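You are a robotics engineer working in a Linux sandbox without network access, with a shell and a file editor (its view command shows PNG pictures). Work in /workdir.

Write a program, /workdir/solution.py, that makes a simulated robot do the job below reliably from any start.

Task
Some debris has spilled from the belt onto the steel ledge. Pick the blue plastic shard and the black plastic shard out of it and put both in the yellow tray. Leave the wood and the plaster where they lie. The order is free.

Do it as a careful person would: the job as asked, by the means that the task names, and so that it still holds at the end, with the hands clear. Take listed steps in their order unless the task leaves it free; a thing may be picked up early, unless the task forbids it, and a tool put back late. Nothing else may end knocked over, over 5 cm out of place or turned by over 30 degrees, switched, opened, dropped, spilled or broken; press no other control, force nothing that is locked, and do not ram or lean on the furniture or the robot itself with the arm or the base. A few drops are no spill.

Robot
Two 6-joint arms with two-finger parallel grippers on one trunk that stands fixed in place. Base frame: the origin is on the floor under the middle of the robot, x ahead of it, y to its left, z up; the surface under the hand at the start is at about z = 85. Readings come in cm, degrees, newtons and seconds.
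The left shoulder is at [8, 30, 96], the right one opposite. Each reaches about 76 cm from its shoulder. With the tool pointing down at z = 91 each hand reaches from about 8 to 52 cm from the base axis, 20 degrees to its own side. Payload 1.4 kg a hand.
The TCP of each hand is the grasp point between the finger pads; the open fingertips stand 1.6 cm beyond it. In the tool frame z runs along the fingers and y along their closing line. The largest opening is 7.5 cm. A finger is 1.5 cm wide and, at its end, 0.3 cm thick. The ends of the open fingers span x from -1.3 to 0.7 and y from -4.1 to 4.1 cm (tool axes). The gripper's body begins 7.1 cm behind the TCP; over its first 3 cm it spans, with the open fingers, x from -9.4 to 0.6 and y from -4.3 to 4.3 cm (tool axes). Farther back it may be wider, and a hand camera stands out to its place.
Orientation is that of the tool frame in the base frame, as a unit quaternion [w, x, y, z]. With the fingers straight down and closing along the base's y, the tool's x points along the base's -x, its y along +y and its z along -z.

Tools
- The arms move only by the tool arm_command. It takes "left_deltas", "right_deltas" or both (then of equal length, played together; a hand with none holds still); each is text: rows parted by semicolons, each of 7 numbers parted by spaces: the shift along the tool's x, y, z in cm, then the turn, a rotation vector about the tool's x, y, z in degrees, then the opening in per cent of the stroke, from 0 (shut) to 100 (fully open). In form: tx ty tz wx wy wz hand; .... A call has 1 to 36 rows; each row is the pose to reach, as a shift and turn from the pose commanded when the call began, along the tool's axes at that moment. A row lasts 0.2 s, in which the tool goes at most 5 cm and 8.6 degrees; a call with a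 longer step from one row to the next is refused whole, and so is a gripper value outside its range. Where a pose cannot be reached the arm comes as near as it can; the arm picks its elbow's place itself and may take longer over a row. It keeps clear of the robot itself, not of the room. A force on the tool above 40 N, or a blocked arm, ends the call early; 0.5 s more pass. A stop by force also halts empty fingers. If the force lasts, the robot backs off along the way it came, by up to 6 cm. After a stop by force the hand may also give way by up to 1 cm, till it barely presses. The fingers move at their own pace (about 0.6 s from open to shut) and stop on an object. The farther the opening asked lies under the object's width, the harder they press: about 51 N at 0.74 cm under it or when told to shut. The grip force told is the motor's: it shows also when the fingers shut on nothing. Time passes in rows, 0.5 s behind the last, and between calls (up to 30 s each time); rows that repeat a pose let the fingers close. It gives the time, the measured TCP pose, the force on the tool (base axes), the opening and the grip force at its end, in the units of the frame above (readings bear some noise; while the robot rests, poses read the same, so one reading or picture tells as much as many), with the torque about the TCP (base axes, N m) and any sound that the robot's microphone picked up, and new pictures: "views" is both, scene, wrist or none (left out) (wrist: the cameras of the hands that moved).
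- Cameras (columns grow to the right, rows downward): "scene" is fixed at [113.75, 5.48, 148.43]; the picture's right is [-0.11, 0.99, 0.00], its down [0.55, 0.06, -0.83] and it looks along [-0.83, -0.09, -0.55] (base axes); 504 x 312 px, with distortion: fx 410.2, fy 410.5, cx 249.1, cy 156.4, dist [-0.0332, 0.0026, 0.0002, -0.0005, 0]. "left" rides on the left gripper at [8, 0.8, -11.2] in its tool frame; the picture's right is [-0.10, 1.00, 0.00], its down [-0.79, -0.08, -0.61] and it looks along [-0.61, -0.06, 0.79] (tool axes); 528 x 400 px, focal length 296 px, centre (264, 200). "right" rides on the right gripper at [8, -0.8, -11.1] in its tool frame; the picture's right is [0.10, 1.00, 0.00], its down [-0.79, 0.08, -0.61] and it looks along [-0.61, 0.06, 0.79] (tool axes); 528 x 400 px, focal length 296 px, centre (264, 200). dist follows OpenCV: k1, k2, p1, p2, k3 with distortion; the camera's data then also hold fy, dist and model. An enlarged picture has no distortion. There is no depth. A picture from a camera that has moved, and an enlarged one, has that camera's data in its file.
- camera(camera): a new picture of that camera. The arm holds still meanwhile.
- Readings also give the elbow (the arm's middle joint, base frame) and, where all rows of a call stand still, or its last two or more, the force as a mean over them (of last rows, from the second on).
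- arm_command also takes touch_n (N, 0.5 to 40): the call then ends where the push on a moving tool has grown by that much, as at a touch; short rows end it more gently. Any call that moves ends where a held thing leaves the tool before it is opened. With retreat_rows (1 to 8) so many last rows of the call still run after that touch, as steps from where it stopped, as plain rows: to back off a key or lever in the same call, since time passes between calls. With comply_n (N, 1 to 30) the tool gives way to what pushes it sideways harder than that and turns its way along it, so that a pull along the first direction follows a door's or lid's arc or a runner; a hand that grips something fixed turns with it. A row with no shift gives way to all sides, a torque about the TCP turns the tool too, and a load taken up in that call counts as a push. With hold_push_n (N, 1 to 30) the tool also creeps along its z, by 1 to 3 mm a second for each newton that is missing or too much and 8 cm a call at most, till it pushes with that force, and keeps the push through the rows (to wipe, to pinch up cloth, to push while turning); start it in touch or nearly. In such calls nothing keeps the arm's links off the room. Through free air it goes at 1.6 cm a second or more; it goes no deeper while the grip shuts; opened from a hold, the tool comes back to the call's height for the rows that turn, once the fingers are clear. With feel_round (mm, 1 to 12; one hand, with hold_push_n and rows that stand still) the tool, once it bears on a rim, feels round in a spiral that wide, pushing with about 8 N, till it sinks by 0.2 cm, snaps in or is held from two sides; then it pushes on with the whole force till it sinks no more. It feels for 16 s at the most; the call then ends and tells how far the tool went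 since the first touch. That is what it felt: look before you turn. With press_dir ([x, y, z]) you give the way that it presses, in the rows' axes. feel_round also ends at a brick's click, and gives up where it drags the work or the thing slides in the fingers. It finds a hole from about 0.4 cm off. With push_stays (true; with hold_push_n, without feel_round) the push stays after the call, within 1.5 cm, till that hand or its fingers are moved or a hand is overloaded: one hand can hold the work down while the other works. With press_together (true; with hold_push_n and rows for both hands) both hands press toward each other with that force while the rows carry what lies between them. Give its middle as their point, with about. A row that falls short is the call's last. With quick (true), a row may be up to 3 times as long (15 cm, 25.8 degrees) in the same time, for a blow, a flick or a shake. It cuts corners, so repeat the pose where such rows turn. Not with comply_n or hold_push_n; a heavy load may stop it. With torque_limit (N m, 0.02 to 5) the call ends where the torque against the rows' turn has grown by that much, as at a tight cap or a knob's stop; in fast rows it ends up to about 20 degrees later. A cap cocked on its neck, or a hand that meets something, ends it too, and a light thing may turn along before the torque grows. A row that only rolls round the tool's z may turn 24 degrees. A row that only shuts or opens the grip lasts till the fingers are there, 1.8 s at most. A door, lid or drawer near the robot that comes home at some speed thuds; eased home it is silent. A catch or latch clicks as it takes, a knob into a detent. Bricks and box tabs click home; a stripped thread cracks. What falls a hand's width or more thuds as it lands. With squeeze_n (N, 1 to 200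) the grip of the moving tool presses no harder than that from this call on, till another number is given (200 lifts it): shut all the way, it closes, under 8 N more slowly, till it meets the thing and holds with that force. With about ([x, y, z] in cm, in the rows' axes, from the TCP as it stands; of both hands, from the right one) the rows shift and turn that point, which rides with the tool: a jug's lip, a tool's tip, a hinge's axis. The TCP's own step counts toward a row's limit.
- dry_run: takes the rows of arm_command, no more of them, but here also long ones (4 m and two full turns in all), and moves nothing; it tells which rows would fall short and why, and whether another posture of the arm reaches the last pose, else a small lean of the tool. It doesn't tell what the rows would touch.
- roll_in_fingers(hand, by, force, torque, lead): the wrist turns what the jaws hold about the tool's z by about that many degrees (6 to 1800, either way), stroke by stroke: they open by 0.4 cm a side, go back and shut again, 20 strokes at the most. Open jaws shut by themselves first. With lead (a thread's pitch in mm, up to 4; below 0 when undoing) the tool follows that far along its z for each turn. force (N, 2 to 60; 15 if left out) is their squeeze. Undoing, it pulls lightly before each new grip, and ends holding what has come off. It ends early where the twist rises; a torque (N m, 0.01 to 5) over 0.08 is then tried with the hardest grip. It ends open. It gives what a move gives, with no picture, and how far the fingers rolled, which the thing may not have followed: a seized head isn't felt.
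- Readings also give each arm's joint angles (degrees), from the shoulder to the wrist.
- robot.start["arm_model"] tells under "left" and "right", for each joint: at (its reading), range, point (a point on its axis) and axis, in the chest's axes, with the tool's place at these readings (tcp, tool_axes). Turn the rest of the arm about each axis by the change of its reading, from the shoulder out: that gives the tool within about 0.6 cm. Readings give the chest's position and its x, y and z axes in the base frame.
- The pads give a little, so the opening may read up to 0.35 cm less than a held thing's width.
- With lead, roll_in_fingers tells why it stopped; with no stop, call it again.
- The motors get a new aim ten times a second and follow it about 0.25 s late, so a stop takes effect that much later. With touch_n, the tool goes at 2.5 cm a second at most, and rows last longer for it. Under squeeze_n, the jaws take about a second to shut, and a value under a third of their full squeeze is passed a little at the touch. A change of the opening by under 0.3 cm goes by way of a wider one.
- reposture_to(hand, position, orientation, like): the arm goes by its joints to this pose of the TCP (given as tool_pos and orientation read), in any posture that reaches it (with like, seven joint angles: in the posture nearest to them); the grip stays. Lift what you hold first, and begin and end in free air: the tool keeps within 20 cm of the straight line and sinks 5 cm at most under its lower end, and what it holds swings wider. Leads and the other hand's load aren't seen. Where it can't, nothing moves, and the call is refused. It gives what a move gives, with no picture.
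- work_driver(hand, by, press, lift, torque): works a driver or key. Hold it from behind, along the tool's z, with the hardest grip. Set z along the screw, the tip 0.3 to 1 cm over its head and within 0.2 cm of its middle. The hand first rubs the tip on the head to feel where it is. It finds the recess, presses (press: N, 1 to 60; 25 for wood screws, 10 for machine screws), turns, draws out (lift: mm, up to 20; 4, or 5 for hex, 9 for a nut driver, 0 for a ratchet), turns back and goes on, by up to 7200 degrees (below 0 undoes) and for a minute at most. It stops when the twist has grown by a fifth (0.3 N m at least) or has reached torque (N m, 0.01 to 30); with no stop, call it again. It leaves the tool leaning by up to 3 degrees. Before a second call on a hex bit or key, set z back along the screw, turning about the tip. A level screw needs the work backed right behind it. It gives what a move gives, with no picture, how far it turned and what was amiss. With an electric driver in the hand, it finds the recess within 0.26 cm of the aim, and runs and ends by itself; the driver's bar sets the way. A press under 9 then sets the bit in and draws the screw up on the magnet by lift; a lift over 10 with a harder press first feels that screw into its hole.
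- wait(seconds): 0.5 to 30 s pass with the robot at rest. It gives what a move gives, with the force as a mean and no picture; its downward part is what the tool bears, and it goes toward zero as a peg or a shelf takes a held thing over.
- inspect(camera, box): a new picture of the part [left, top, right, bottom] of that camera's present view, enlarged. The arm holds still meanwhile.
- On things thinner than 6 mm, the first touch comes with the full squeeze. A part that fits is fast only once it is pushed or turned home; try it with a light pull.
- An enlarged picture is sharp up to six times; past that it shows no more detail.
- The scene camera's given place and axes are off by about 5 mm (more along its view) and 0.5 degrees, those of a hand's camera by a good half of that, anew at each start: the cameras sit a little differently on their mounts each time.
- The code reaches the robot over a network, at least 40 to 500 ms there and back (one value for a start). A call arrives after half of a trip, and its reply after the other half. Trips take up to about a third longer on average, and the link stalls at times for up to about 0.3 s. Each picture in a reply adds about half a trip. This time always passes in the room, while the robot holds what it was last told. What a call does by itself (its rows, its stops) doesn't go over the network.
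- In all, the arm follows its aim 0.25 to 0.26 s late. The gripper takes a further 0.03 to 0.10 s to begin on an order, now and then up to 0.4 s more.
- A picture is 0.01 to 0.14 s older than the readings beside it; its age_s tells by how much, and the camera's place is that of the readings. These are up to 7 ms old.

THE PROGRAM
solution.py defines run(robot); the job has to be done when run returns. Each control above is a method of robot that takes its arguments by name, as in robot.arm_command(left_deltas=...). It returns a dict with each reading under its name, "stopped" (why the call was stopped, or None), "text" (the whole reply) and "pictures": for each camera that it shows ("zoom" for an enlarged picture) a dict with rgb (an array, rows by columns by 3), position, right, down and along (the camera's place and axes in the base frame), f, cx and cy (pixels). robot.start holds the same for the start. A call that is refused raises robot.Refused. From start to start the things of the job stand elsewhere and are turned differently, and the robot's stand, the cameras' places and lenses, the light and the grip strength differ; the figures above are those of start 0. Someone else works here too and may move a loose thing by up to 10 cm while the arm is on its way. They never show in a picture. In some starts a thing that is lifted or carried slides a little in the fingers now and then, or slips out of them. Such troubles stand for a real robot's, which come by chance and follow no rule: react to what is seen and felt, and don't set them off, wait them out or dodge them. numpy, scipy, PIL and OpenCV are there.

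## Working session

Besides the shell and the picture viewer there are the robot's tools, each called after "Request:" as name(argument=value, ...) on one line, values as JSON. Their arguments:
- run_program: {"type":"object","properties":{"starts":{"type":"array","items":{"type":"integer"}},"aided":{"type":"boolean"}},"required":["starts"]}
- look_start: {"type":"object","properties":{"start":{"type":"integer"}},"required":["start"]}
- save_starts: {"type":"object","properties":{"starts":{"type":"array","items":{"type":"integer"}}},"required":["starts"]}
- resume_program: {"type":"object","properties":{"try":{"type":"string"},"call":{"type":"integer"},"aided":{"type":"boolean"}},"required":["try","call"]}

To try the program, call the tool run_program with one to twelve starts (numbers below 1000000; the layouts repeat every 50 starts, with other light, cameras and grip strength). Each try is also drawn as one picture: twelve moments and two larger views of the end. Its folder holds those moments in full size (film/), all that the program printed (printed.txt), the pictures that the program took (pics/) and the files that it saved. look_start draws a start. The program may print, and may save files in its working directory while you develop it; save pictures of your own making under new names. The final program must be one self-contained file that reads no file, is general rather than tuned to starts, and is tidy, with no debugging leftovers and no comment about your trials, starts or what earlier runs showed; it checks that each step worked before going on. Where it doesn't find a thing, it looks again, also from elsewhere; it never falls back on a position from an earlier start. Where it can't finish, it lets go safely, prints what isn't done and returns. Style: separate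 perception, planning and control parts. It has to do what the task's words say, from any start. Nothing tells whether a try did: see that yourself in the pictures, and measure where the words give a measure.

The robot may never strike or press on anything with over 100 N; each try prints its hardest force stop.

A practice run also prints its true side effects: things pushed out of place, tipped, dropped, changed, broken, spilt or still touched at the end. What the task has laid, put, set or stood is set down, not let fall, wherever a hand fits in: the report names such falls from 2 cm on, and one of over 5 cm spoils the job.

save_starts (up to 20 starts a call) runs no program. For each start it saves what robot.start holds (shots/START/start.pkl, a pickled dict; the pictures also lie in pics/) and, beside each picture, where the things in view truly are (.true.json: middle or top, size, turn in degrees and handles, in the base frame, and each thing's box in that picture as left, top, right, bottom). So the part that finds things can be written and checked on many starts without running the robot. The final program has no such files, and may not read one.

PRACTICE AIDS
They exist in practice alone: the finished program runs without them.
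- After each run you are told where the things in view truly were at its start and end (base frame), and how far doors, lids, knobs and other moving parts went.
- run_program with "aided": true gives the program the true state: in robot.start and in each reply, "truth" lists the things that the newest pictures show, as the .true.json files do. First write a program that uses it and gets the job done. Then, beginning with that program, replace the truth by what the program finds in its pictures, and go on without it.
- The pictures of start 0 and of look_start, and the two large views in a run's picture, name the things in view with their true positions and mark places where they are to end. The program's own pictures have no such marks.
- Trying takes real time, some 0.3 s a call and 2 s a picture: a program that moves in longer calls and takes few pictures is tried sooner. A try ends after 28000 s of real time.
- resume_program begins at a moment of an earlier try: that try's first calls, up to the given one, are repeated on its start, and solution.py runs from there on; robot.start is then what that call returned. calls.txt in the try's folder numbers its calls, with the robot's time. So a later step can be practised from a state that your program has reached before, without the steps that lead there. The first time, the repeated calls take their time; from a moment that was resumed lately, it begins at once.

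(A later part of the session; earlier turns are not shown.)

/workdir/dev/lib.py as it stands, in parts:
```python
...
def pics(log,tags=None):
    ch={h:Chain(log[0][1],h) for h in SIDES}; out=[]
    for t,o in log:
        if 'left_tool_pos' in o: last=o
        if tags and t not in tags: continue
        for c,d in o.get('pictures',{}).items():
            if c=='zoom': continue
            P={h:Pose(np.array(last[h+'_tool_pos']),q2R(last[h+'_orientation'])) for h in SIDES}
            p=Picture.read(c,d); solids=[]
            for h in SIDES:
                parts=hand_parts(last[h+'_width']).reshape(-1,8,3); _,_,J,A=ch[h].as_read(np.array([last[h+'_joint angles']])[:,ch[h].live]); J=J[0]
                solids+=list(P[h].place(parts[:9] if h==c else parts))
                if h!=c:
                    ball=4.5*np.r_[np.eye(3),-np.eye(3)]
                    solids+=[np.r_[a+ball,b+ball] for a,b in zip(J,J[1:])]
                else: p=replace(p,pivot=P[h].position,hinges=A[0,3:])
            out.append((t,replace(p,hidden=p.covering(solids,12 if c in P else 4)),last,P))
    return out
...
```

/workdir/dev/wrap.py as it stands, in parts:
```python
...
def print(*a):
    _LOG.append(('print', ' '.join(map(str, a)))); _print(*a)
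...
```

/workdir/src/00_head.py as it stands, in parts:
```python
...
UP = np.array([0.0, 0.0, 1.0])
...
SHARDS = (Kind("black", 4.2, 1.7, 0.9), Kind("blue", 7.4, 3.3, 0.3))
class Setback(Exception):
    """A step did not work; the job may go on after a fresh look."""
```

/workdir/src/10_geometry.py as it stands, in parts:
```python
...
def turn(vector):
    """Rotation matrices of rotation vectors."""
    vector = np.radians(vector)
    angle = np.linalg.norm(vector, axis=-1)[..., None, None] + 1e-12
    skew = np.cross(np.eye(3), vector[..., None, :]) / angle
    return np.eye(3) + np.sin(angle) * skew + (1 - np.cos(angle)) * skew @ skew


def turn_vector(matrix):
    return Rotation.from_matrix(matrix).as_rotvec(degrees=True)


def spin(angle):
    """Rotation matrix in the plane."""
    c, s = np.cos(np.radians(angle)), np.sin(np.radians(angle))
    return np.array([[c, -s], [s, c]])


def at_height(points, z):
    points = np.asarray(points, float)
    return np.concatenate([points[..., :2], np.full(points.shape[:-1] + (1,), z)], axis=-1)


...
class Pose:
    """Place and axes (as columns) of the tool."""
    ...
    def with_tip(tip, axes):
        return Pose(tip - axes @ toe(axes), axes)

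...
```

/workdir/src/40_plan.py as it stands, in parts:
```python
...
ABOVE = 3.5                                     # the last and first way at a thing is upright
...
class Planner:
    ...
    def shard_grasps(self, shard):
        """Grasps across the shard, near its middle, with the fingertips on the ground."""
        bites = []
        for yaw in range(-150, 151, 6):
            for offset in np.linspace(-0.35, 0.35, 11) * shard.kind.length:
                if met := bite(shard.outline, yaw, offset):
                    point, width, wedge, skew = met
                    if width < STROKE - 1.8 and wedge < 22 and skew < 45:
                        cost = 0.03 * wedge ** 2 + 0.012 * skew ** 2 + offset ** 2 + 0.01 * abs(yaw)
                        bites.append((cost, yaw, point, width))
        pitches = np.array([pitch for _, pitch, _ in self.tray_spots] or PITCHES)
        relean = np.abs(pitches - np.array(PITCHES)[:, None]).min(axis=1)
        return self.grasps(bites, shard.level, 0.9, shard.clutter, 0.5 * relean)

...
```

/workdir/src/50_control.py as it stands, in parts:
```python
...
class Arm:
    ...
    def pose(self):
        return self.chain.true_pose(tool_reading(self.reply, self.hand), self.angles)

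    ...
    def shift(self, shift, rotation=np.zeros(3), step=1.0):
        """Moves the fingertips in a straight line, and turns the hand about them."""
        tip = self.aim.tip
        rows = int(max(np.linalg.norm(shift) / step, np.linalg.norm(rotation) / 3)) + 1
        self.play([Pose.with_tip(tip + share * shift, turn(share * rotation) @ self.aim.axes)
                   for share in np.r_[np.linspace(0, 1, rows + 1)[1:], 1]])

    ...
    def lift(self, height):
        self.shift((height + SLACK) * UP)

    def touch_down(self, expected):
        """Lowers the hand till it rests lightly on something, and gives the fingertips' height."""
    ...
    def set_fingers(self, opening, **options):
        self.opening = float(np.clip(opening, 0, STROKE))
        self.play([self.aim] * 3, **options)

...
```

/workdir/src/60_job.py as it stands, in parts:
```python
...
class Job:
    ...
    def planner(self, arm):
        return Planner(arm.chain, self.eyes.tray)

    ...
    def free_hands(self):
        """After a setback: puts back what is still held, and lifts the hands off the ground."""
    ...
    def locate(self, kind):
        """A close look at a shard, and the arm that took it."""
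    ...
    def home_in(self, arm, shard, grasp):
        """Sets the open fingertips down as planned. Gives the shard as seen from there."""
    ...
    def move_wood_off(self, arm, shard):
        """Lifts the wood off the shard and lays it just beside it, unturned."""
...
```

```bash
cd /workdir && python3 dev/rl.py 008_start10 55 130
```

```text
55 142s shift<lift<home_in l tip [61.25 25.7  87.68] lag [-0.12  0.07 -0.13] [0.  0.1 0.1] w 2.41 F -1.3    blue[60.8, 26.6, 85.1]-62 tray[45.9, 2.3, 88.7]-90 black[38.8, -5.0, 85.8]99 wood[61.4, 24.7, 85.5]-69
56 143s shift<steer l tip [61.53 25.85 87.79] lag [ 0.06 -0.03  0.67] [-0.2 -0.7  0. ] w 2.41 F 0.0   
57 144s shift<steer l tip [61.24 25.8  87.59] lag [-0.04 -0.18  0.46] [-0.3 -0.5 -0.1] w 2.41 F -1.4   
58 145s shift<steer l tip [61.4  25.86 87.61] lag [ 0.01 -0.27  0.48] [-0.4 -0.2 -0.2] w 2.41 F -2.0   
59 147s shift<touch_down<home_in l tip [61.5  25.87 85.49] lag [ 0.11 -0.26  0.57] [-0.4 -0.1 -0.1] w 2.41 F 1.9    blue[60.9, 26.6, 85.1]-62 wood[61.5, 24.7, 85.5]-69
60 149s shift<touch_down<home_in l tip [61.55 25.89 85.42] lag [ 0.16 -0.24  1.01] [-0.4 -0.5 -0.2] w 2.41 F 4.3   
61 150s shift<touch_down<home_in l tip [61.54 25.87 85.47] lag [ 0.15 -0.26  0.56] [-0.4 -0.5 -0.2] w 2.41 F 0.7   
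62 151s rest<track<home_in l tip [61.54 25.87 85.47] lag [ 0.15 -0.26  0.56] [-0.4 -0.5 -0.2] w 2.41 F 1.0    wood[61.6, 24.7, 85.5]-69
   refind (array([0.11, 0.18]), 0.1)
63 153s set_fingers<grip l tip [61.51 25.9  85.46] lag [ 0.13 -0.24  0.55] [-0.2 -0.7 -0.1] w 1.31 F 1.7    blue[60.8, 26.4, 85.1]-62 wood[61.5, 24.6, 85.5]-69
64 155s shift<lift<move_wood_off l tip [61.42 25.96 87.31] lag [ 0.03 -0.18  0.4 ] [-0.3 -0.4 -0. ] w 1.31 F -0.2    wood[61.4, 24.6, 87.3]-69
65 156s shift<steer l tip [59.61 24.25 85.98] lag [-0.06  0.04 -0.6 ] [ 0.   0.9 -0.1] w 1.32 F 1.1    wood[59.6, 23.2, 86.0]-69 tilt1
66 158s shift<steer l tip [59.65 24.21 85.81] lag [-0.11  0.22 -0.77] [ 0.3  1.  -0.2] w 1.32 F 0.4    wood[59.6, 23.2, 85.7]-69 tilt1
67 159s shift<steer l tip [59.65 24.04 85.78] lag [-0.16  0.22 -0.8 ] [ 0.5  1.2 -0.3] w 1.32 F 0.4    wood[59.6, 23.0, 85.7]-69 tilt1
68 160s shift<touch_down<set_down l tip [59.81 23.96 85.22] lag [ 0.    0.14 -0.35] [0.2 0.7 0.1] w 1.32 F 2.8    wood[59.8, 22.9, 85.2]-69 tilt1
69 162s shift<touch_down<set_down l tip [59.91 23.94 85.2 ] lag [0.1  0.12 0.13] [0.1 0.2 0.2] w 1.32 F 1.7    wood[59.9, 22.9, 85.2]-69
70 163s shift<touch_down<set_down l tip [59.9  23.95 85.23] lag [ 0.09  0.13 -0.34] [0.1 0.2 0.2] w 1.32 F -0.1   
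71 164s set_fingers<set_down<move_wo l tip [59.89 23.92 85.24] lag [ 0.08  0.1  -0.33] [0.1 0.2 0.2] w 2.34 F -0.8    blue[60.8, 26.5, 85.1]-62
72 166s shift<lift<set_down l tip [59.78 23.93 89.41] lag [-0.03  0.11 -0.66] [0.2 0.6 0.2] w 2.34 F -2.1   
73 170s follow<go<look_from l tip [56.69 27.87 95.97] lag [ 0.02 -0.23  0.37] [-0.1 -0.3 -0.6] w 0.03 F -3.0   
74 171s rest<look_from<examine l tip [56.69 27.87 95.97] lag [ 0.02 -0.23  0.37] [-0.1 -0.3 -0.6] w 0.03 F -3.6   
   study blue (array([60.83, 27.47]), array([7.7, 3.3]), 0.8, False)
   GRASP [60.73 27.41 85.  ] yaw -60 pitch 30 w 3.27 cost 6.0 state [46.1  2.6 90.3  1.8 -0.4  0.7  0.   0.3 -0.1  0.1 -0.3  0.1  0.4  0.2  0.2]
76 184s follow<go<home_in l tip [60.74 27.3  88.66] lag [ 0.01 -0.1   0.17] [ 0.2 -0.1  0.2] w 5.07 F 1.1   
77 184s rest<track<home_in l tip [60.72 27.31 88.62] lag [-0.01 -0.1   0.13] [ 0.2 -0.1  0.3] w 5.07 F 1.0   
   refind (array([-0.03,  0.52]), -0.4)
78 186s shift<steer l tip [60.61 27.82 88.54] lag [-0.1  -0.21  0.29] [ 0.2 -0.1  0.1] w 5.07 F -2.6   
79 188s shift<steer l tip [60.88 27.99 88.66] lag [ 0.08 -0.15  0.41] [ 0.2 -0.6 -0.1] w 5.07 F -0.9   
80 189s shift<steer l tip [60.71 27.92 88.73] lag [ 0.08 -0.15  0.48] [ 0.1 -0.7 -0.2] w 5.07 F -0.4   
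81 190s shift<steer l tip [60.6  27.9  85.79] lag [-0.02 -0.18 -0.23] [ 0.   0.3 -0.1] w 5.07 F 2.2   
82 192s shift<steer l tip [60.35 27.93 85.2 ] lag [-0.37 -0.18 -0.82] [-0.1  1.4 -0.1] w 5.07 F -0.7   
83 193s shift<steer l tip [60.83 27.9  85.2 ] lag [-0.23 -0.2  -0.82] [-0.1  1.1 -0. ] w 5.07 F 0.5   
84 194s shift<steer l tip [60.68 27.95 85.43] lag [-0.25 -0.17 -0.59] [-0.2  1.  -0.1] w 5.07 F -1.5   
85 195s rest<track<home_in l tip [60.68 27.96 85.44] lag [-0.25 -0.17 -0.58] [-0.2  0.9 -0. ] w 5.07 F -2.6   
   refind (array([-0.22,  0.13]), 0.0)
86 196s shift<steer l tip [60.53 27.97 85.16] lag [-0.19 -0.26 -0.86] [-0.1  1.   0. ] w 5.07 F -0.5   
87 198s shift<touch_down<home_in l tip [60.46 28.02 84.8 ] lag [-0.26 -0.21 -0.22] [-0.2  0.7  0.1] w 5.07 F -2.2   
88 199s shift<touch_down<home_in l tip [60.74 28.02 84.77] lag [ 0.01 -0.21  0.26] [-0.2  0.2  0. ] w 5.06 F 2.2   
89 200s shift<touch_down<home_in l tip [60.62 28.01 84.78] lag [-0.1  -0.22 -0.23] [-0.2  0.4 -0. ] w 5.07 F -1.3   
90 201s rest<track<home_in l tip [60.62 28.01 84.79] lag [-0.1  -0.22 -0.22] [-0.2  0.4 -0. ] w 5.07 F -2.1   
   refind (array([ 0.07, -0.22]), 0.2)
91 205s set_fingers<grip l tip [60.71 28.09 85.06] lag [-0.01 -0.14  0.05] [-0.3  0.1 -0. ] w 0.0 F 0.3    blue[61.0, 26.5, 85.1]-61
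   ('print', 'blue shard: the fingers hold nothing')
92 207s shift<lift<free_hands l tip [60.6  28.08 89.69] lag [-0.12 -0.15  0.18] [-0.2  0.1 -0.1] w 0.0 F -1.7   
93 212s follow<go<look_from l tip [57.66 27.57 92.08] lag [-0.02  0.1  -0.69] [-0.1  1.  -0.1] w 0.0 F 1.1   
94 213s rest<look_from<examine l tip [57.66 27.56 92.08] lag [-0.02  0.09 -0.69] [-0.1  1.  -0.1] w 0.0 F 0.2   
   study blue (array([61.16, 27.43]), array([7.8, 3.3]), 1.0, False)
   GRASP [60.84 27.84 85.  ] yaw -60 pitch 30 w 3.22 cost 6.2 state [46.1  2.6 90.2  1.6 -0.6  0.6  0.   0.4 -0.2  0.1 -0.3  0.2  0.3  0.2  0.2]
96 226s follow<go<home_in l tip [60.86 27.63 88.91] lag [ 0.02 -0.21  0.42] [ 0.4 -0.4  0.2] w 4.99 F -1.7   
97 227s rest<track<home_in l tip [60.86 27.63 88.93] lag [ 0.02 -0.21  0.44] [ 0.4 -0.4  0.2] w 4.99 F -1.0   
   refind (array([-0.19,  0.67]), -0.5)
98 229s shift<steer l tip [60.99 28.55 89.09] lag [ 0.36 -0.17  1.03] [ 0.2 -1.5  0.1] w 4.99 F -0.9   
99 230s shift<steer l tip [60.18 28.55 87.66] lag [-0.11 -0.14 -0.41] [ 0.   0.4 -0.2] w 4.99 F -0.1   
100 231s shift<steer l tip [60.59 28.5  86.93] lag [-0.17 -0.15 -1.14] [-0.2  1.4 -0.2] w 4.99 F 0.7   
101 232s shift<steer l tip [60.74 28.45 87.41] lag [-0.09 -0.21 -0.65] [-0.3  1.  -0.3] w 4.99 F 1.5   
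102 233s shift<steer l tip [60.55 28.5  86.24] lag [-0.19 -0.22 -0.92] [-0.4  1.  -0.2] w 4.99 F 1.2   
103 234s rest<track<home_in l tip [60.54 28.5  86.24] lag [-0.2  -0.22 -0.92] [-0.4  1.  -0.2] w 4.99 F 0.9   
   refind (array([-0.06, -0.05]), -0.1)
104 236s shift<touch_down<home_in l tip [60.57 28.55 85.11] lag [-0.17 -0.17 -0.71] [-0.3  1.   0. ] w 4.99 F 0.3   
105 237s shift<touch_down<home_in l tip [60.53 28.54 84.88] lag [-0.21 -0.18 -0.44] [-0.4  1.  -0.2] w 4.98 F 1.7   
106 239s shift<touch_down<home_in l tip [60.53 28.51 84.83] lag [-0.21 -0.21  0.01] [-0.4  0.7 -0.1] w 4.98 F 2.7   
107 240s shift<touch_down<home_in l tip [60.5  28.51 84.84] lag [-0.24 -0.21 -0.48] [-0.4  0.7 -0.1] w 4.99 F -1.4   
108 241s rest<track<home_in l tip [60.5  28.51 84.85] lag [-0.24 -0.21 -0.47] [-0.4  0.7 -0.1] w 4.99 F -0.6   
   refind (array([-0.02, -0.12]), -0.0)
109 244s set_fingers<grip l tip [60.8  28.6  85.07] lag [ 0.06 -0.12 -0.25] [-0.2  0.1  0. ] w 0.01 F 0.8    blue[60.7, 26.3, 85.1]-59
   ('print', 'blue shard: the fingers hold nothing')
110 246s shift<lift<free_hands l tip [60.63 28.55 89.81] lag [-0.11 -0.17 -0.01] [-0.3  0.1 -0.2] w 0.01 F -1.7    blue[60.6, 26.3, 85.1]-59
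111 252s follow<go<look_from l tip [57.99 27.56 92.06] lag [-0.02  0.13 -0.7 ] [-0.3  0.9 -0.2] w 0.01 F 1.7   
112 253s rest<look_from<examine l tip [57.99 27.55 92.06] lag [-0.02  0.12 -0.7 ] [-0.3  0.9 -0.3] w 0.01 F 2.0   
   study blue (array([60.82, 27.18]), array([7.8, 3.3]), 1.1, False)
   GRASP [60.49 27.59 85.  ] yaw -60 pitch 30 w 3.2 cost 6.0 state [46.1  2.6 90.2  1.5 -0.8  0.6  0.   0.5 -0.3  0.1 -0.3  0.2  0.4  0.2  0.2]
114 264s follow<go<home_in l tip [60.49 27.42 88.87] lag [ 0.   -0.17  0.37] [ 0.4 -0.4  0.1] w 5.06 F -2.0   
115 265s rest<track<home_in l tip [60.5  27.42 88.87] lag [ 0.01 -0.17  0.37] [ 0.4 -0.4  0.1] w 5.06 F -1.7   
   refind (array([-0.17,  0.43]), -0.3)
116 267s shift<steer l tip [60.31 28.07 88.54] lag [ 0.01 -0.12  0.41] [ 0.  -0.5  0.1] w 5.06 F -2.5   
117 268s shift<steer l tip [60.08 28.03 85.26] lag [-0.23 -0.11 -0.83] [-0.2  1.1  0.3] w 5.06 F 1.0   
118 269s shift<steer l tip [60.31 28.02 85.36] lag [-0.24 -0.11 -0.73] [-0.2  1.1  0. ] w 5.06 F 1.3   
119 270s rest<track<home_in l tip [60.32 28.02 85.27] lag [-0.23 -0.11 -0.82] [-0.2  1.1  0. ] w 5.06 F 0.0   
   refind (array([-0.08, -0.07]), -0.2)
120 272s shift<touch_down<home_in l tip [60.31 28.   84.88] lag [-0.24 -0.13 -0.21] [-0.3  0.6 -0. ] w 5.06 F 1.9   
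121 274s shift<touch_down<home_in l tip [60.32 27.99 84.84] lag [-0.23 -0.14  0.25] [-0.2  0.5 -0. ] w 5.05 F 3.6   
122 275s shift<touch_down<home_in l tip [60.3  28.06 84.92] lag [-0.25 -0.07 -0.17] [-0.2  0.5 -0. ] w 5.06 F -0.4   
123 276s rest<track<home_in l tip [60.32 27.99 84.91] lag [-0.23 -0.14 -0.18] [-0.2  0.5 -0. ] w 5.06 F -0.4   
   refind (array([-0.02, -0.05]), 0.0)
124 279s set_fingers<grip l tip [60.47 28.03 85.25] lag [-0.08 -0.1   0.16] [-0.1  0.1 -0.1] w 0.0 F 0.7   
   ('print', 'blue shard: the fingers hold nothing')
125 281s shift<lift<free_hands l tip [60.56 28.09 89.78] lag [ 0.01 -0.04  0.19] [-0.1 -0.2 -0. ] w 0.0 F -2.1   
126 287s follow<go<look_from l tip [57.63 27.29 92.09] lag [-0.04  0.11 -0.68] [-0.3  1.  -0.2] w 0.0 F 0.8   
127 288s rest<look_from<examine l tip [57.63 27.29 92.09] lag [-0.04  0.11 -0.68] [-0.3  1.  -0.2] w 0.0 F 1.4   
   study blue (array([60.95, 27.06]), array([7.7, 3.3]), 1.0, False)
   GRASP [60.38 27.92 85.  ] yaw -54 pitch 24 w 3.22 cost 5.7 state [46.2  2.6 90.2  1.5 -0.8  0.5  0.1  0.5 -0.3  0.1 -0.3  0.2  0.4  0.2  0.2]
129 299s follow<go<home_in l tip [60.44 27.73 88.75] lag [ 0.07 -0.2   0.25] [ 0.5 -0.3  0.2] w 4.97 F 1.5   
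130 300s rest<track<home_in l tip [60.33 27.77 88.47] lag [-0.05 -0.15 -0.03] [0.3 0.1 0.2] w 4.97 F 1.2   
   refind (array([-0.21,  0.51]), -0.6)
```

View /workdir/dev/m1.png

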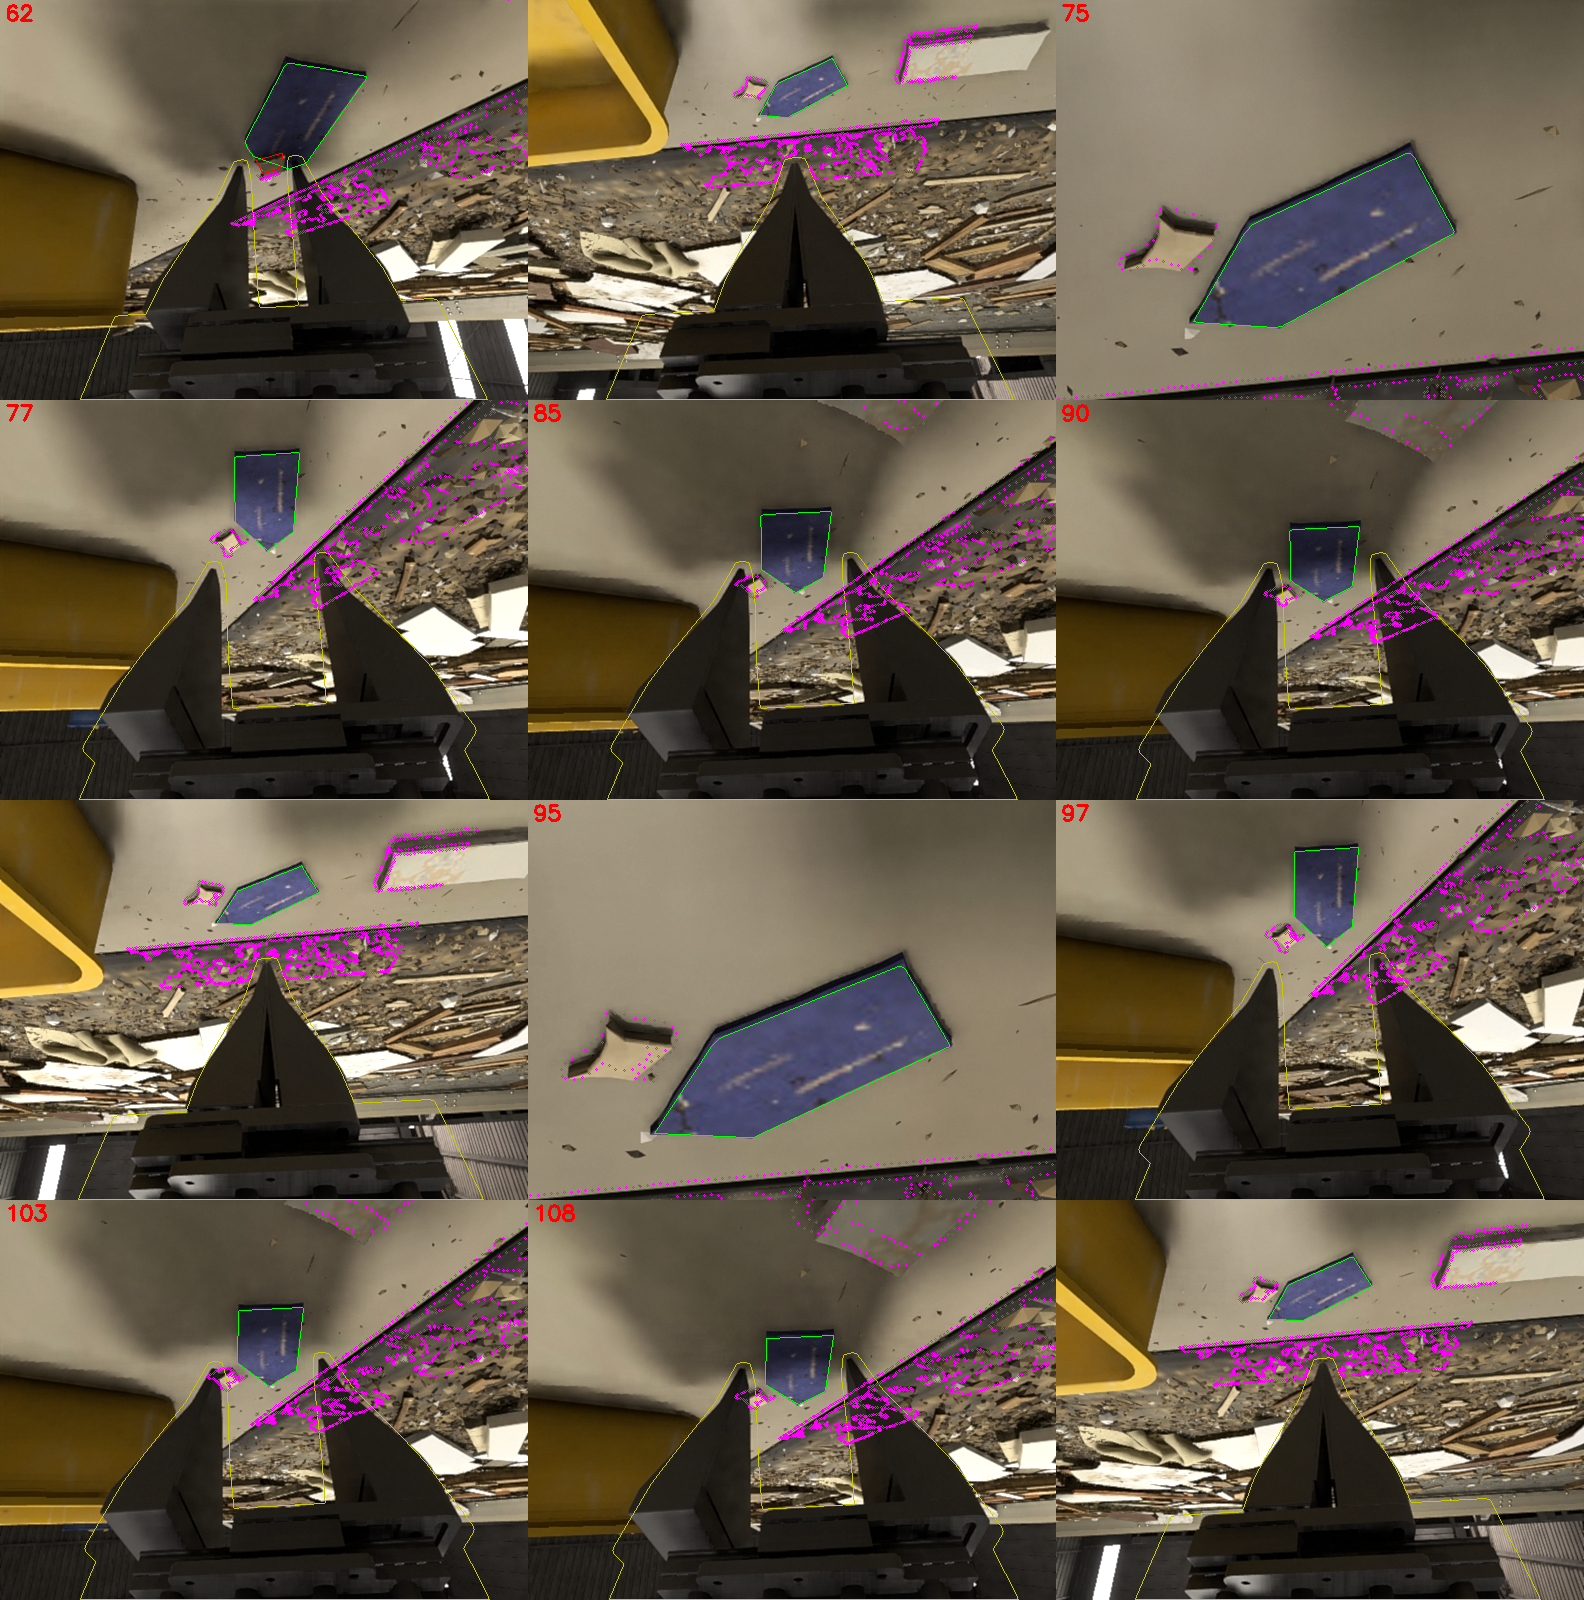

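```bash
cd /workdir && cat > solution.py <<'EOF'
import numpy as np
from scipy.spatial.transform import Rotation
def run(robot):
    h='left'; o=robot.start
    def R(o):
        w,x,y,z=o[h+'_orientation']; return Rotation.from_quat([x,y,z,w]).as_matrix()
    A=R(o)
    def mv(dz,op,n=3,**k):
        d=A.T@np.array([0,0,dz])
        rows=[np.r_[d*s,0,0,0,op] for s in np.r_[np.linspace(0,1,n+1)[1:],1]]
        o=robot.arm_command(left_deltas=';'.join(' '.join(f'{v:.3f}' for v in r) for r in rows),**k)
        tip=np.array(o[h+'_tool_pos'])+R(o)@[0.65,0,1.6]
        b=[(t['centre'],t['yaw'],t.get('tilt')) for t in o.get('truth',[]) if t['name']=='plastic shard' and t['size'][0]>6]
        print(dz,op,tip.round(2),Rotation.from_matrix(R(o)@A.T).as_rotvec(degrees=True).round(1),o[h+'_width'],o[h+'_force'],o[h+'_gripper_force'],o['stopped'],b)
        return o
    op=67.6
    for pre in (2.0,1.5,1.0,0.5):
        print('pre',pre)
        mv(-pre,op,5)
        mv(0,0,2,squeeze_n=22)
        mv(pre+2.5,0,5,views='wrist')
        mv(-2.5,0,5)
        mv(0,op,2)
EOF
ls runs/008_start10; head -3 runs/008_start10/calls.txt | cut -c1-200
```

```text
calls.txt
film
film.png
log.pkl
pics
printed.txt
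solution.py
1 5.0 s arm_command
2 8.3 s arm_command
3 9.2 s arm_command
```

Request:
resume_program(try="008_start10", call=90, aided=true)

```text
start 10: the program ran to its end; ended at 242 s after 20 calls; force stops 0; side effects: none; picture: runs/009_start10/film.png
truly, at the start (base frame, cm): plastic shard middle [60.4, 26.7, 85.1], turned -62.0 degrees; plastic tray middle [45.9, 2.3, 88.7], turned -90.0 degrees; plastic shard middle [44.5, -21.9, 85.4], turned 64.0 degrees; chipboard chip middle [45.0, -30.8, 85.4], turned -90.0 degrees; pine stick middle [44.0, 36.0, 85.4], turned -50.0 degrees; small plasterboard piece middle [59.0, 39.0, 85.4], turned -90.0 degrees; pine splinter middle [61.1, 24.7, 85.5], turned -69.0 degrees; pine splinter middle [76.2, 28.8, 85.2], turned -66.0 degrees; pine splinter middle [75.7, 22.8, 85.3], turned -48.0 degrees; pine splinter middle [74.9, 45.7, 85.2], turned -90.0 degrees; pine splinter middle [75.8, 15.0, 85.3], turned -34.0 degrees; pine splinter middle [80.4, 33.0, 85.2], turned -38.0 degrees; chipboard chip middle [74.8, -53.8, 86.8], turned -130.0 degrees; pine splinter middle [81.1, 42.7, 85.3], turned -95.0 degrees
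truly, at the end (base frame, cm): plastic shard middle [66.0, 19.6, 85.1], turned -41.0 degrees; plastic tray middle [45.9, 2.3, 88.7], turned -90.0 degrees; plastic shard middle [38.9, -5.0, 85.8], turned 97.0 degrees; pine splinter middle [59.9, 22.9, 85.2], turned -68.0 degrees; small plasterboard piece middle [59.0, 39.0, 85.4], turned -90.0 degrees; pine splinter middle [75.7, 22.8, 85.3], turned -48.0 degrees; pine splinter middle [76.2, 28.8, 85.2], turned -66.0 degrees; pine stick middle [44.0, 36.0, 85.4], turned -50.0 degrees; pine splinter middle [75.8, 15.0, 85.3], turned -34.0 degrees; pine splinter middle [80.4, 33.0, 85.2], turned -38.0 degrees; pine splinter middle [74.9, 45.7, 85.2], turned -90.0 degrees; chipboard chip middle [45.0, -30.8, 85.4], turned -90.0 degrees; pine splinter middle [81.1, 42.7, 85.3], turned -95.0 degrees; weathered splinter middle [87.2, 29.2, 85.3], turned -42.0 degrees; chipboard chip middle [85.5, 38.7, 85.3], turned -62.0 degrees; plastic trim piece middle [88.2, 23.8, 86.8], turned -30.0 degrees
truly, parts that move: emergency stop slides from 0 (shut) to 8 (open) mm: 0 at the start, 0 to 0 on the way, 0 at the end
pre 2.0
-2.0 67.6 [61.14 27.08 85.3 ] [-0.9 -1.2 -0.2] 5.09 [6.7, 0.7, 6.4] 0.6 None [([60.9, 26.6, 85.1], -60.0, 0)]
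0 0 [61.04 27.04 85.24] [-0.9 -1.  -0.1] 3.19 [-7.3, -0.5, 1.6] 18.3 None [([61.1, 26.5, 85.2], -54.0, 0)]
4.5 0 [60.96 27.21 88.62] [-0.6 -0.7  0.1] 3.19 [-8.9, -1.0, -0.9] 18.8 None [([61.0, 26.7, 88.4], -54.0, 1)]
-2.5 0 [60.86 27.2  85.41] [-0.6  0.4  0.1] 3.19 [9.2, 1.2, 2.4] 17.8 None [([60.9, 26.7, 85.2], -54.0, 1)]
0 67.6 [60.77 27.15 85.51] [-0.7  0.6  0. ] 5.1 [1.9, 0.9, 0.4] 0.1 None [([60.9, 26.7, 85.1], -54.0, 0)]
pre 1.5
-1.5 67.6 [60.94 27.17 85.33] [-0.7 -0.3 -0. ] 5.1 [10.8, 1.7, 6.3] 0.0 None [([60.9, 26.7, 85.1], -54.0, 0)]
0 0 [61.04 27.1  85.29] [-0.7 -0.9  0.1] 0.0 [3.7, 0.0, 4.0] 6.7 None [([66.0, 19.6, 85.1], -41.0, 0)]
4.0 0 [60.97 27.24 88.69] [-0.3 -0.9  0.2] 0.0 [-8.1, -0.3, -2.3] 6.8 None [([66.0, 19.6, 85.1], -41.0, 0)]
-2.5 0 [60.89 27.24 85.4 ] [-0.3  0.3  0.2] 0.0 [9.7, 0.5, 1.8] 5.7 None [([66.0, 19.6, 85.1], -41.0, 0)]
0 67.6 [60.7  27.06 85.54] [-0.5  0.6 -0. ] 5.05 [0.9, -0.4, 1.7] 0.0 None [([66.0, 19.6, 85.1], -41.0, 0)]
pre 1.0
-1.0 67.6 [60.9  27.06 85.33] [-0.4 -0.2 -0.2] 5.03 [4.5, 0.1, 3.4] 0.1 None [([66.0, 19.6, 85.1], -41.0, 0)]
0 0 [61.03 27.13 85.34] [-0.4 -0.6 -0.2] 0.0 [5.6, 1.1, 3.3] 17.1 None [([66.0, 19.6, 85.1], -41.0, 0)]
3.5 0 [60.87 27.21 88.57] [-0.3 -0.4 -0.1] 0.0 [-10.1, -1.2, -2.5] 16.8 None [([66.0, 19.6, 85.1], -41.0, 0)]
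-2.5 0 [60.68 27.22 85.36] [-0.3  0.9 -0. ] 0.0 [9.8, -0.1, 3.3] 16.9 None [([66.0, 19.6, 85.1], -41.0, 0)]
0 67.6 [60.63 27.05 85.61] [-0.6  0.9  0.1] 5.11 [3.0, -0.8, 0.5] 0.0 None [([66.0, 19.6, 85.1], -41.0, 0)]
pre 0.5
-0.5 67.6 [61.   27.07 85.37] [-0.5 -0.2  0.1] 5.12 [5.1, 0.6, 1.1] 0.0 None [([66.0, 19.6, 85.1], -41.0, 0)]
0 0 [60.98 27.22 85.48] [-0.2 -0.1 -0.1] 0.02 [-1.6, -1.1, -0.4] 10.9 None [([66.0, 19.6, 85.1], -41.0, 0)]
3.0 0 [60.95 27.2  88.62] [-0.1 -0.5 -0.1] 0.02 [-8.7, -0.1, -1.2] 11.4 None [([66.0, 19.6, 85.1], -41.0, 0)]
-2.5 0 [60.73 27.18 85.4 ] [-0.2  0.8 -0.1] 0.02 [9.3, 0.5, 2.6] 11.1 None [([66.0, 19.6, 85.1], -41.0, 0)]
0 67.6 [60.57 26.79 85.68] [-0.8  1.  -0.1] 5.05 [-0.2, -0.4, 1.1] 0.0 None [([66.0, 19.6, 85.1], -41.0, 0)]
```

```bash
cd /workdir && cat > dev/exp_grip.py <<'EOF'


# ---- experiment: grip statistics on the blue shard
import json as _json
def run(robot):
    global PITCHES
    job = Job(robot); kind = SHARDS[1]; rng = np.random.default_rng(int(abs(robot.start['left_tool_pos'][0])*1000) % 9973)
    out = open('trials.txt', 'w'); allp = PITCHES; n = 0; bad = 0
    def blue(o):
        return [(t['centre'], t['yaw'], t.get('tilt')) for t in o.get('truth', []) if t['name'] == 'plastic shard' and t['size'][0] > 6][:1]
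    while n < 26 and bad < 6:
        try:
            PITCHES = allp
            arm, shard = job.locate(kind)
            if shard.wood is not None and n == 0:
                job.move_wood_off(arm, shard); continue
            pl = job.planner(arm); pl.__dict__['tray_spots'] = []
            for p in rng.permutation([0, 16, 30, 40]):
                PITCHES = (int(p),)
                gs = pl.shard_grasps(shard)
                if gs and gs[0].cost < 14: break
            PITCHES = allp
            if not gs: raise Setback('no grasp')
            g = gs[0]
            roll, pre, sq = rng.choice([-4, -2, 0, 2, 4]), rng.choice([0.5, 1.5, 2.5]), rng.choice([7, 12, 20])
            g = replace(g, pose=Pose.with_tip(g.pose.tip, turn(roll * at_height(spin(g.yaw)[:, 0], 0)) @ g.pose.axes))
            shard = job.home_in(arm, shard, g)
            r = dict(hand=arm.hand, pitch=g.pitch, yaw=g.yaw, roll=int(roll), pre=float(pre), sq=int(sq), gw=round(g.width, 2))
            p0 = arm.pose; b0 = blue(arm.reply)
            arm.shift(-pre * UP, step=0.5)
            p1 = arm.pose; r['F'] = arm.reply[arm.hand + '_force'][2]
            r['dtip'] = (p1.tip - p0.tip).round(2).tolist(); r['drot'] = (turn_vector(p1.axes @ p0.axes.T)[:2] @ spin(g.yaw)).round(1).tolist()
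            arm.set_fingers(0, squeeze_n=int(sq))
            r['w1'] = arm.width; r['rise'] = round(arm.pose.tip[2] - p1.tip[2], 2); r['gf'] = arm.reply[arm.hand + '_gripper_force']
            arm.lift(pre + 2)
            r['w2'] = arm.width; b1 = blue(arm.reply); r['b0'] = b0; r['b1'] = b1
            out.write(_json.dumps(r) + '\n'); out.flush(); n += 1; bad = 0
            if arm.width > 0.4:
                arm.touch_down(p0.tip[2]); arm.set_fingers(arm.width + 1.0); arm.lift(ABOVE)
        except Setback as s:
            PITCHES = allp; bad += 1; out.write('#' + str(s) + '\n'); job.free_hands()
    print(n, 'trials')
EOF
cat src/*.py dev/exp_grip.py > solution.py; python3 dev/t8.py 2>&1 | head -50
```

```text
 0 || black [61.4, -23.4] -145 esc2 view30 grasp y30 p24 c3 gap3.2 r2 place[-4. -2.] p24 r32 5.8s || blue [49.5, 23.1] -48 esc2 view10 wood y70 p0 c7 a3.4 r3 grasp y-48 p40 c8 gap1.7 r3 place[-4. -2.] p40 r32 6.3s
 1 || black [45.7, -26.7] -47 esc2 view0 grasp y-48 p8 c1 gap16.6 r2 place[7. 6.] p8 r32 2.4s || blue [45.3, 30.6] -178 esc3 view0 wood y20 p0 c1 a2.4 r2 grasp y0 p0 c1 gap1.6 r3 place[ 7. -2.] p-0 r32 3.1s
 2 || black [49.0, -21.5] 156 esc2 view10 grasp y-24 p0 c0 gap6.7 r2 place[-7.  7.] p-0 r32 2.4s || blue [51.7, 30.7] 7 esc2 view10 wood y25 p8 c1 a3.4 r2 grasp y0 p8 c3 gap1.2 r2 place[7. 2.] p8 r32 3.8s
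 3 || black [38.9, -25.1] 131 esc2 view10 grasp y-48 p0 c0 gap5.3 r2 place[7. 2.] p-0 r32 2.0s || blue [41.8, 24.4] 103 esc2 view10 wood y-60 p0 c1 a2.4 r2 grasp y102 p0 c2 gap3.6 r2 place[ 7. -2.] p-0 r32 3.0s
 4 || black [47.8, -20.5] -120 esc2 view10 grasp y-42 p0 c2 gap3.5 r2 place[ 7. -7.] p-0 r32 2.8s || blue [49.1, 27.1] 99 esc2 view10 wood y115 p0 c2 a2.4 r2 grasp y108 p0 c2 gap3.3 r4 place[-7. -2.] p-0 r32 2.9s
 5 || black [39.3, -19.5] 159 esc2 view10 grasp y-18 p0 c0 gap3.1 r2 place[11. -2.] p-0 r32 2.2s || blue [56.7, 29.9] -150 esc2 view20 wood y55 p16 c3 a2.8 r2 grasp y12 p16 c6 gap1.8 r2 place[-4.  2.] p16 r32 5.7s
 6 || blue [40.7, 34.0] 167 esc2 view10 wood y5 p0 c0 a2.4 r2 grasp y-6 p0 c1 gap6.0 r2 place[7. 2.] p-0 r32 3.1s
 7 || black [38.4, -17.9] -85 esc2 view10 grasp y-84 p0 c1 gap3.5 r2 place[-7.  6.] p-0 r32 2.1s || blue [53.1, 31.5] 31 esc2 view20 wood y40 p16 c4 a2.6 r2 grasp y30 p8 c1 gap3.0 r2 place[7. 2.] p8 r32 3.7s
 8 || black [48.8, -22.7] -28 esc2 view10 grasp y-30 p0 c1 gap1.6 r2 place[11. -7.] p-0 r32 2.2s || blue [46.8, 24.1] -43 esc2 view0 wood y-20 p24 c4 a3.0 r2 grasp y-42 p24 c4 gap1.5 r3 place[-0. -2.] p24 r32 3.9s
 9 || black [51.6, -31.2] -81 esc2 view10 grasp y-78 p0 c1 gap3.6 r2 place[ 7. -2.] p-0 r32 2.1s || blue [54.1, 19.4] 45 esc2 view20 wood y-15 p16 c5 a3.0 r2 grasp y60 p16 c5 gap1.1 r3 place[-4.  2.] p16 r32 6.1s
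10 || black [44.5, -21.9] 64 esc2 view0 grasp y-12 p0 c2 gap2.2 r2 place[ 7. -7.] p-0 r32 3.3s || blue [60.4, 26.7] -62 esc2 view30 wood y-45 p30 c4 a2.4 r2 grasp y-54 p30 c6 gap2.9 r2 place[ 4. -2.] p32 r32 6.9s
11 || black [45.1, -31.8] -32 esc3 view0 grasp y-30 p0 c0 gap2.5 r2 place[ 7. -2.] p-0 r32 2.1s || blue [42.8, 24.5] 56 esc2 view10 wood y75 p0 c1 a2.4 r2 grasp y66 p0 c1 gap5.8 r2 place[-7. -2.] p8 r32 3.1s
12 || black [59.8, -34.9] -136 esc2 view20 grasp y42 p24 c3 gap11.6 r2 place[0. 2.] p24 r32 5.7s || blue [54.4, 21.4] -167 esc2 view20 wood y65 p0 c13 a2.4 r4 grasp y72 p0 c35 gap0.6 r4 place[7. 7.] p-0 r32 8.4s
13 || black [54.4, -15.8] 180 esc2 view20 grasp y0 p16 c1 gap6.3 r2 place[ 7. -2.] p16 r32 3.0s || blue [53.9, 36.5] -52 esc2 view20 wood y-35 p16 c2 a2.0 r2 grasp y-36 p8 c2 gap1.6 r2 place[-7. -2.] p8 r32 3.9s
14 || black [44.6, -10.7] 116 esc2 view0 grasp y-66 p0 c1 gap3.5 r2 place[11. -6.] p-0 r32 2.0s || blue [52.4, 38.9] 139 esc2 view20 wood y-20 p8 c1 a2.4 r2 grasp y-30 p8 c1 gap3.4 r2 place[-7. -2.] p8 r32 3.3s
15 || black [58.1, -16.8] 3 esc2 view20 grasp y0 p24 c2 gap9.7 r2 FAIL in tray_place
Setback: no place in the tray is within reach
 || blue [56.6, 34.9] 35 esc3 view20 wood y-25 p40 c11 a2.6 r4 grasp y102 p-25 c38 gap0.8 r4 place[-7. -6.] p-0 r42 8.9s
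16 || black [56.6, -21.0] 135 esc2 view20 grasp y60 p24 c6 gap1.3 r2 place[ 4. -7.] p24 r32 6.6s || blue [64.3, 29.0] 88 esc2 view30 wood y25 p35 c12 a2.4 r2 grasp y-30 p35 c15 gap5.0 r2 place[7. 2.] p32 r32 11.4s
17 || black [47.6, -36.5] 23 esc2 view10 grasp y24 p0 c0 gap9.5 r2 place[11. -2.] p-0 r32 2.4s || blue [48.8, 27.6] -177 esc2 view10 wood y20 p0 c1 a2.4 r2 grasp y12 p0 c1 gap3.8 r2 place[-7. -7.] p-0 r32 3.4s
18 || black [67.3, -26.9] 135 esc2 view40 FAIL  ~~~~~~~~~~~~~~~~~~~^^^
IndexError: list index out of range
 || blue [49.2, 18.3] -93 esc2 view10 wood y100 p0 c4 a2.8 r3 grasp y96 p0 c1 gap3.4 r4 place[-4. -2.] p7 r42 5.1s
19 || black [49.2, -15.6] -116 esc2 view10 grasp y66 p8 c1 gap4.5 r2 place[7. 7.] p8 r32 3.6s || blue [46.3, 30.0] -81 esc2 view0 wood y115 p0 c2 a3.0 r3 grasp y108 p0 c2 gap3.5 r3 place[ 7. -2.] p-0 r32 2.9s
```

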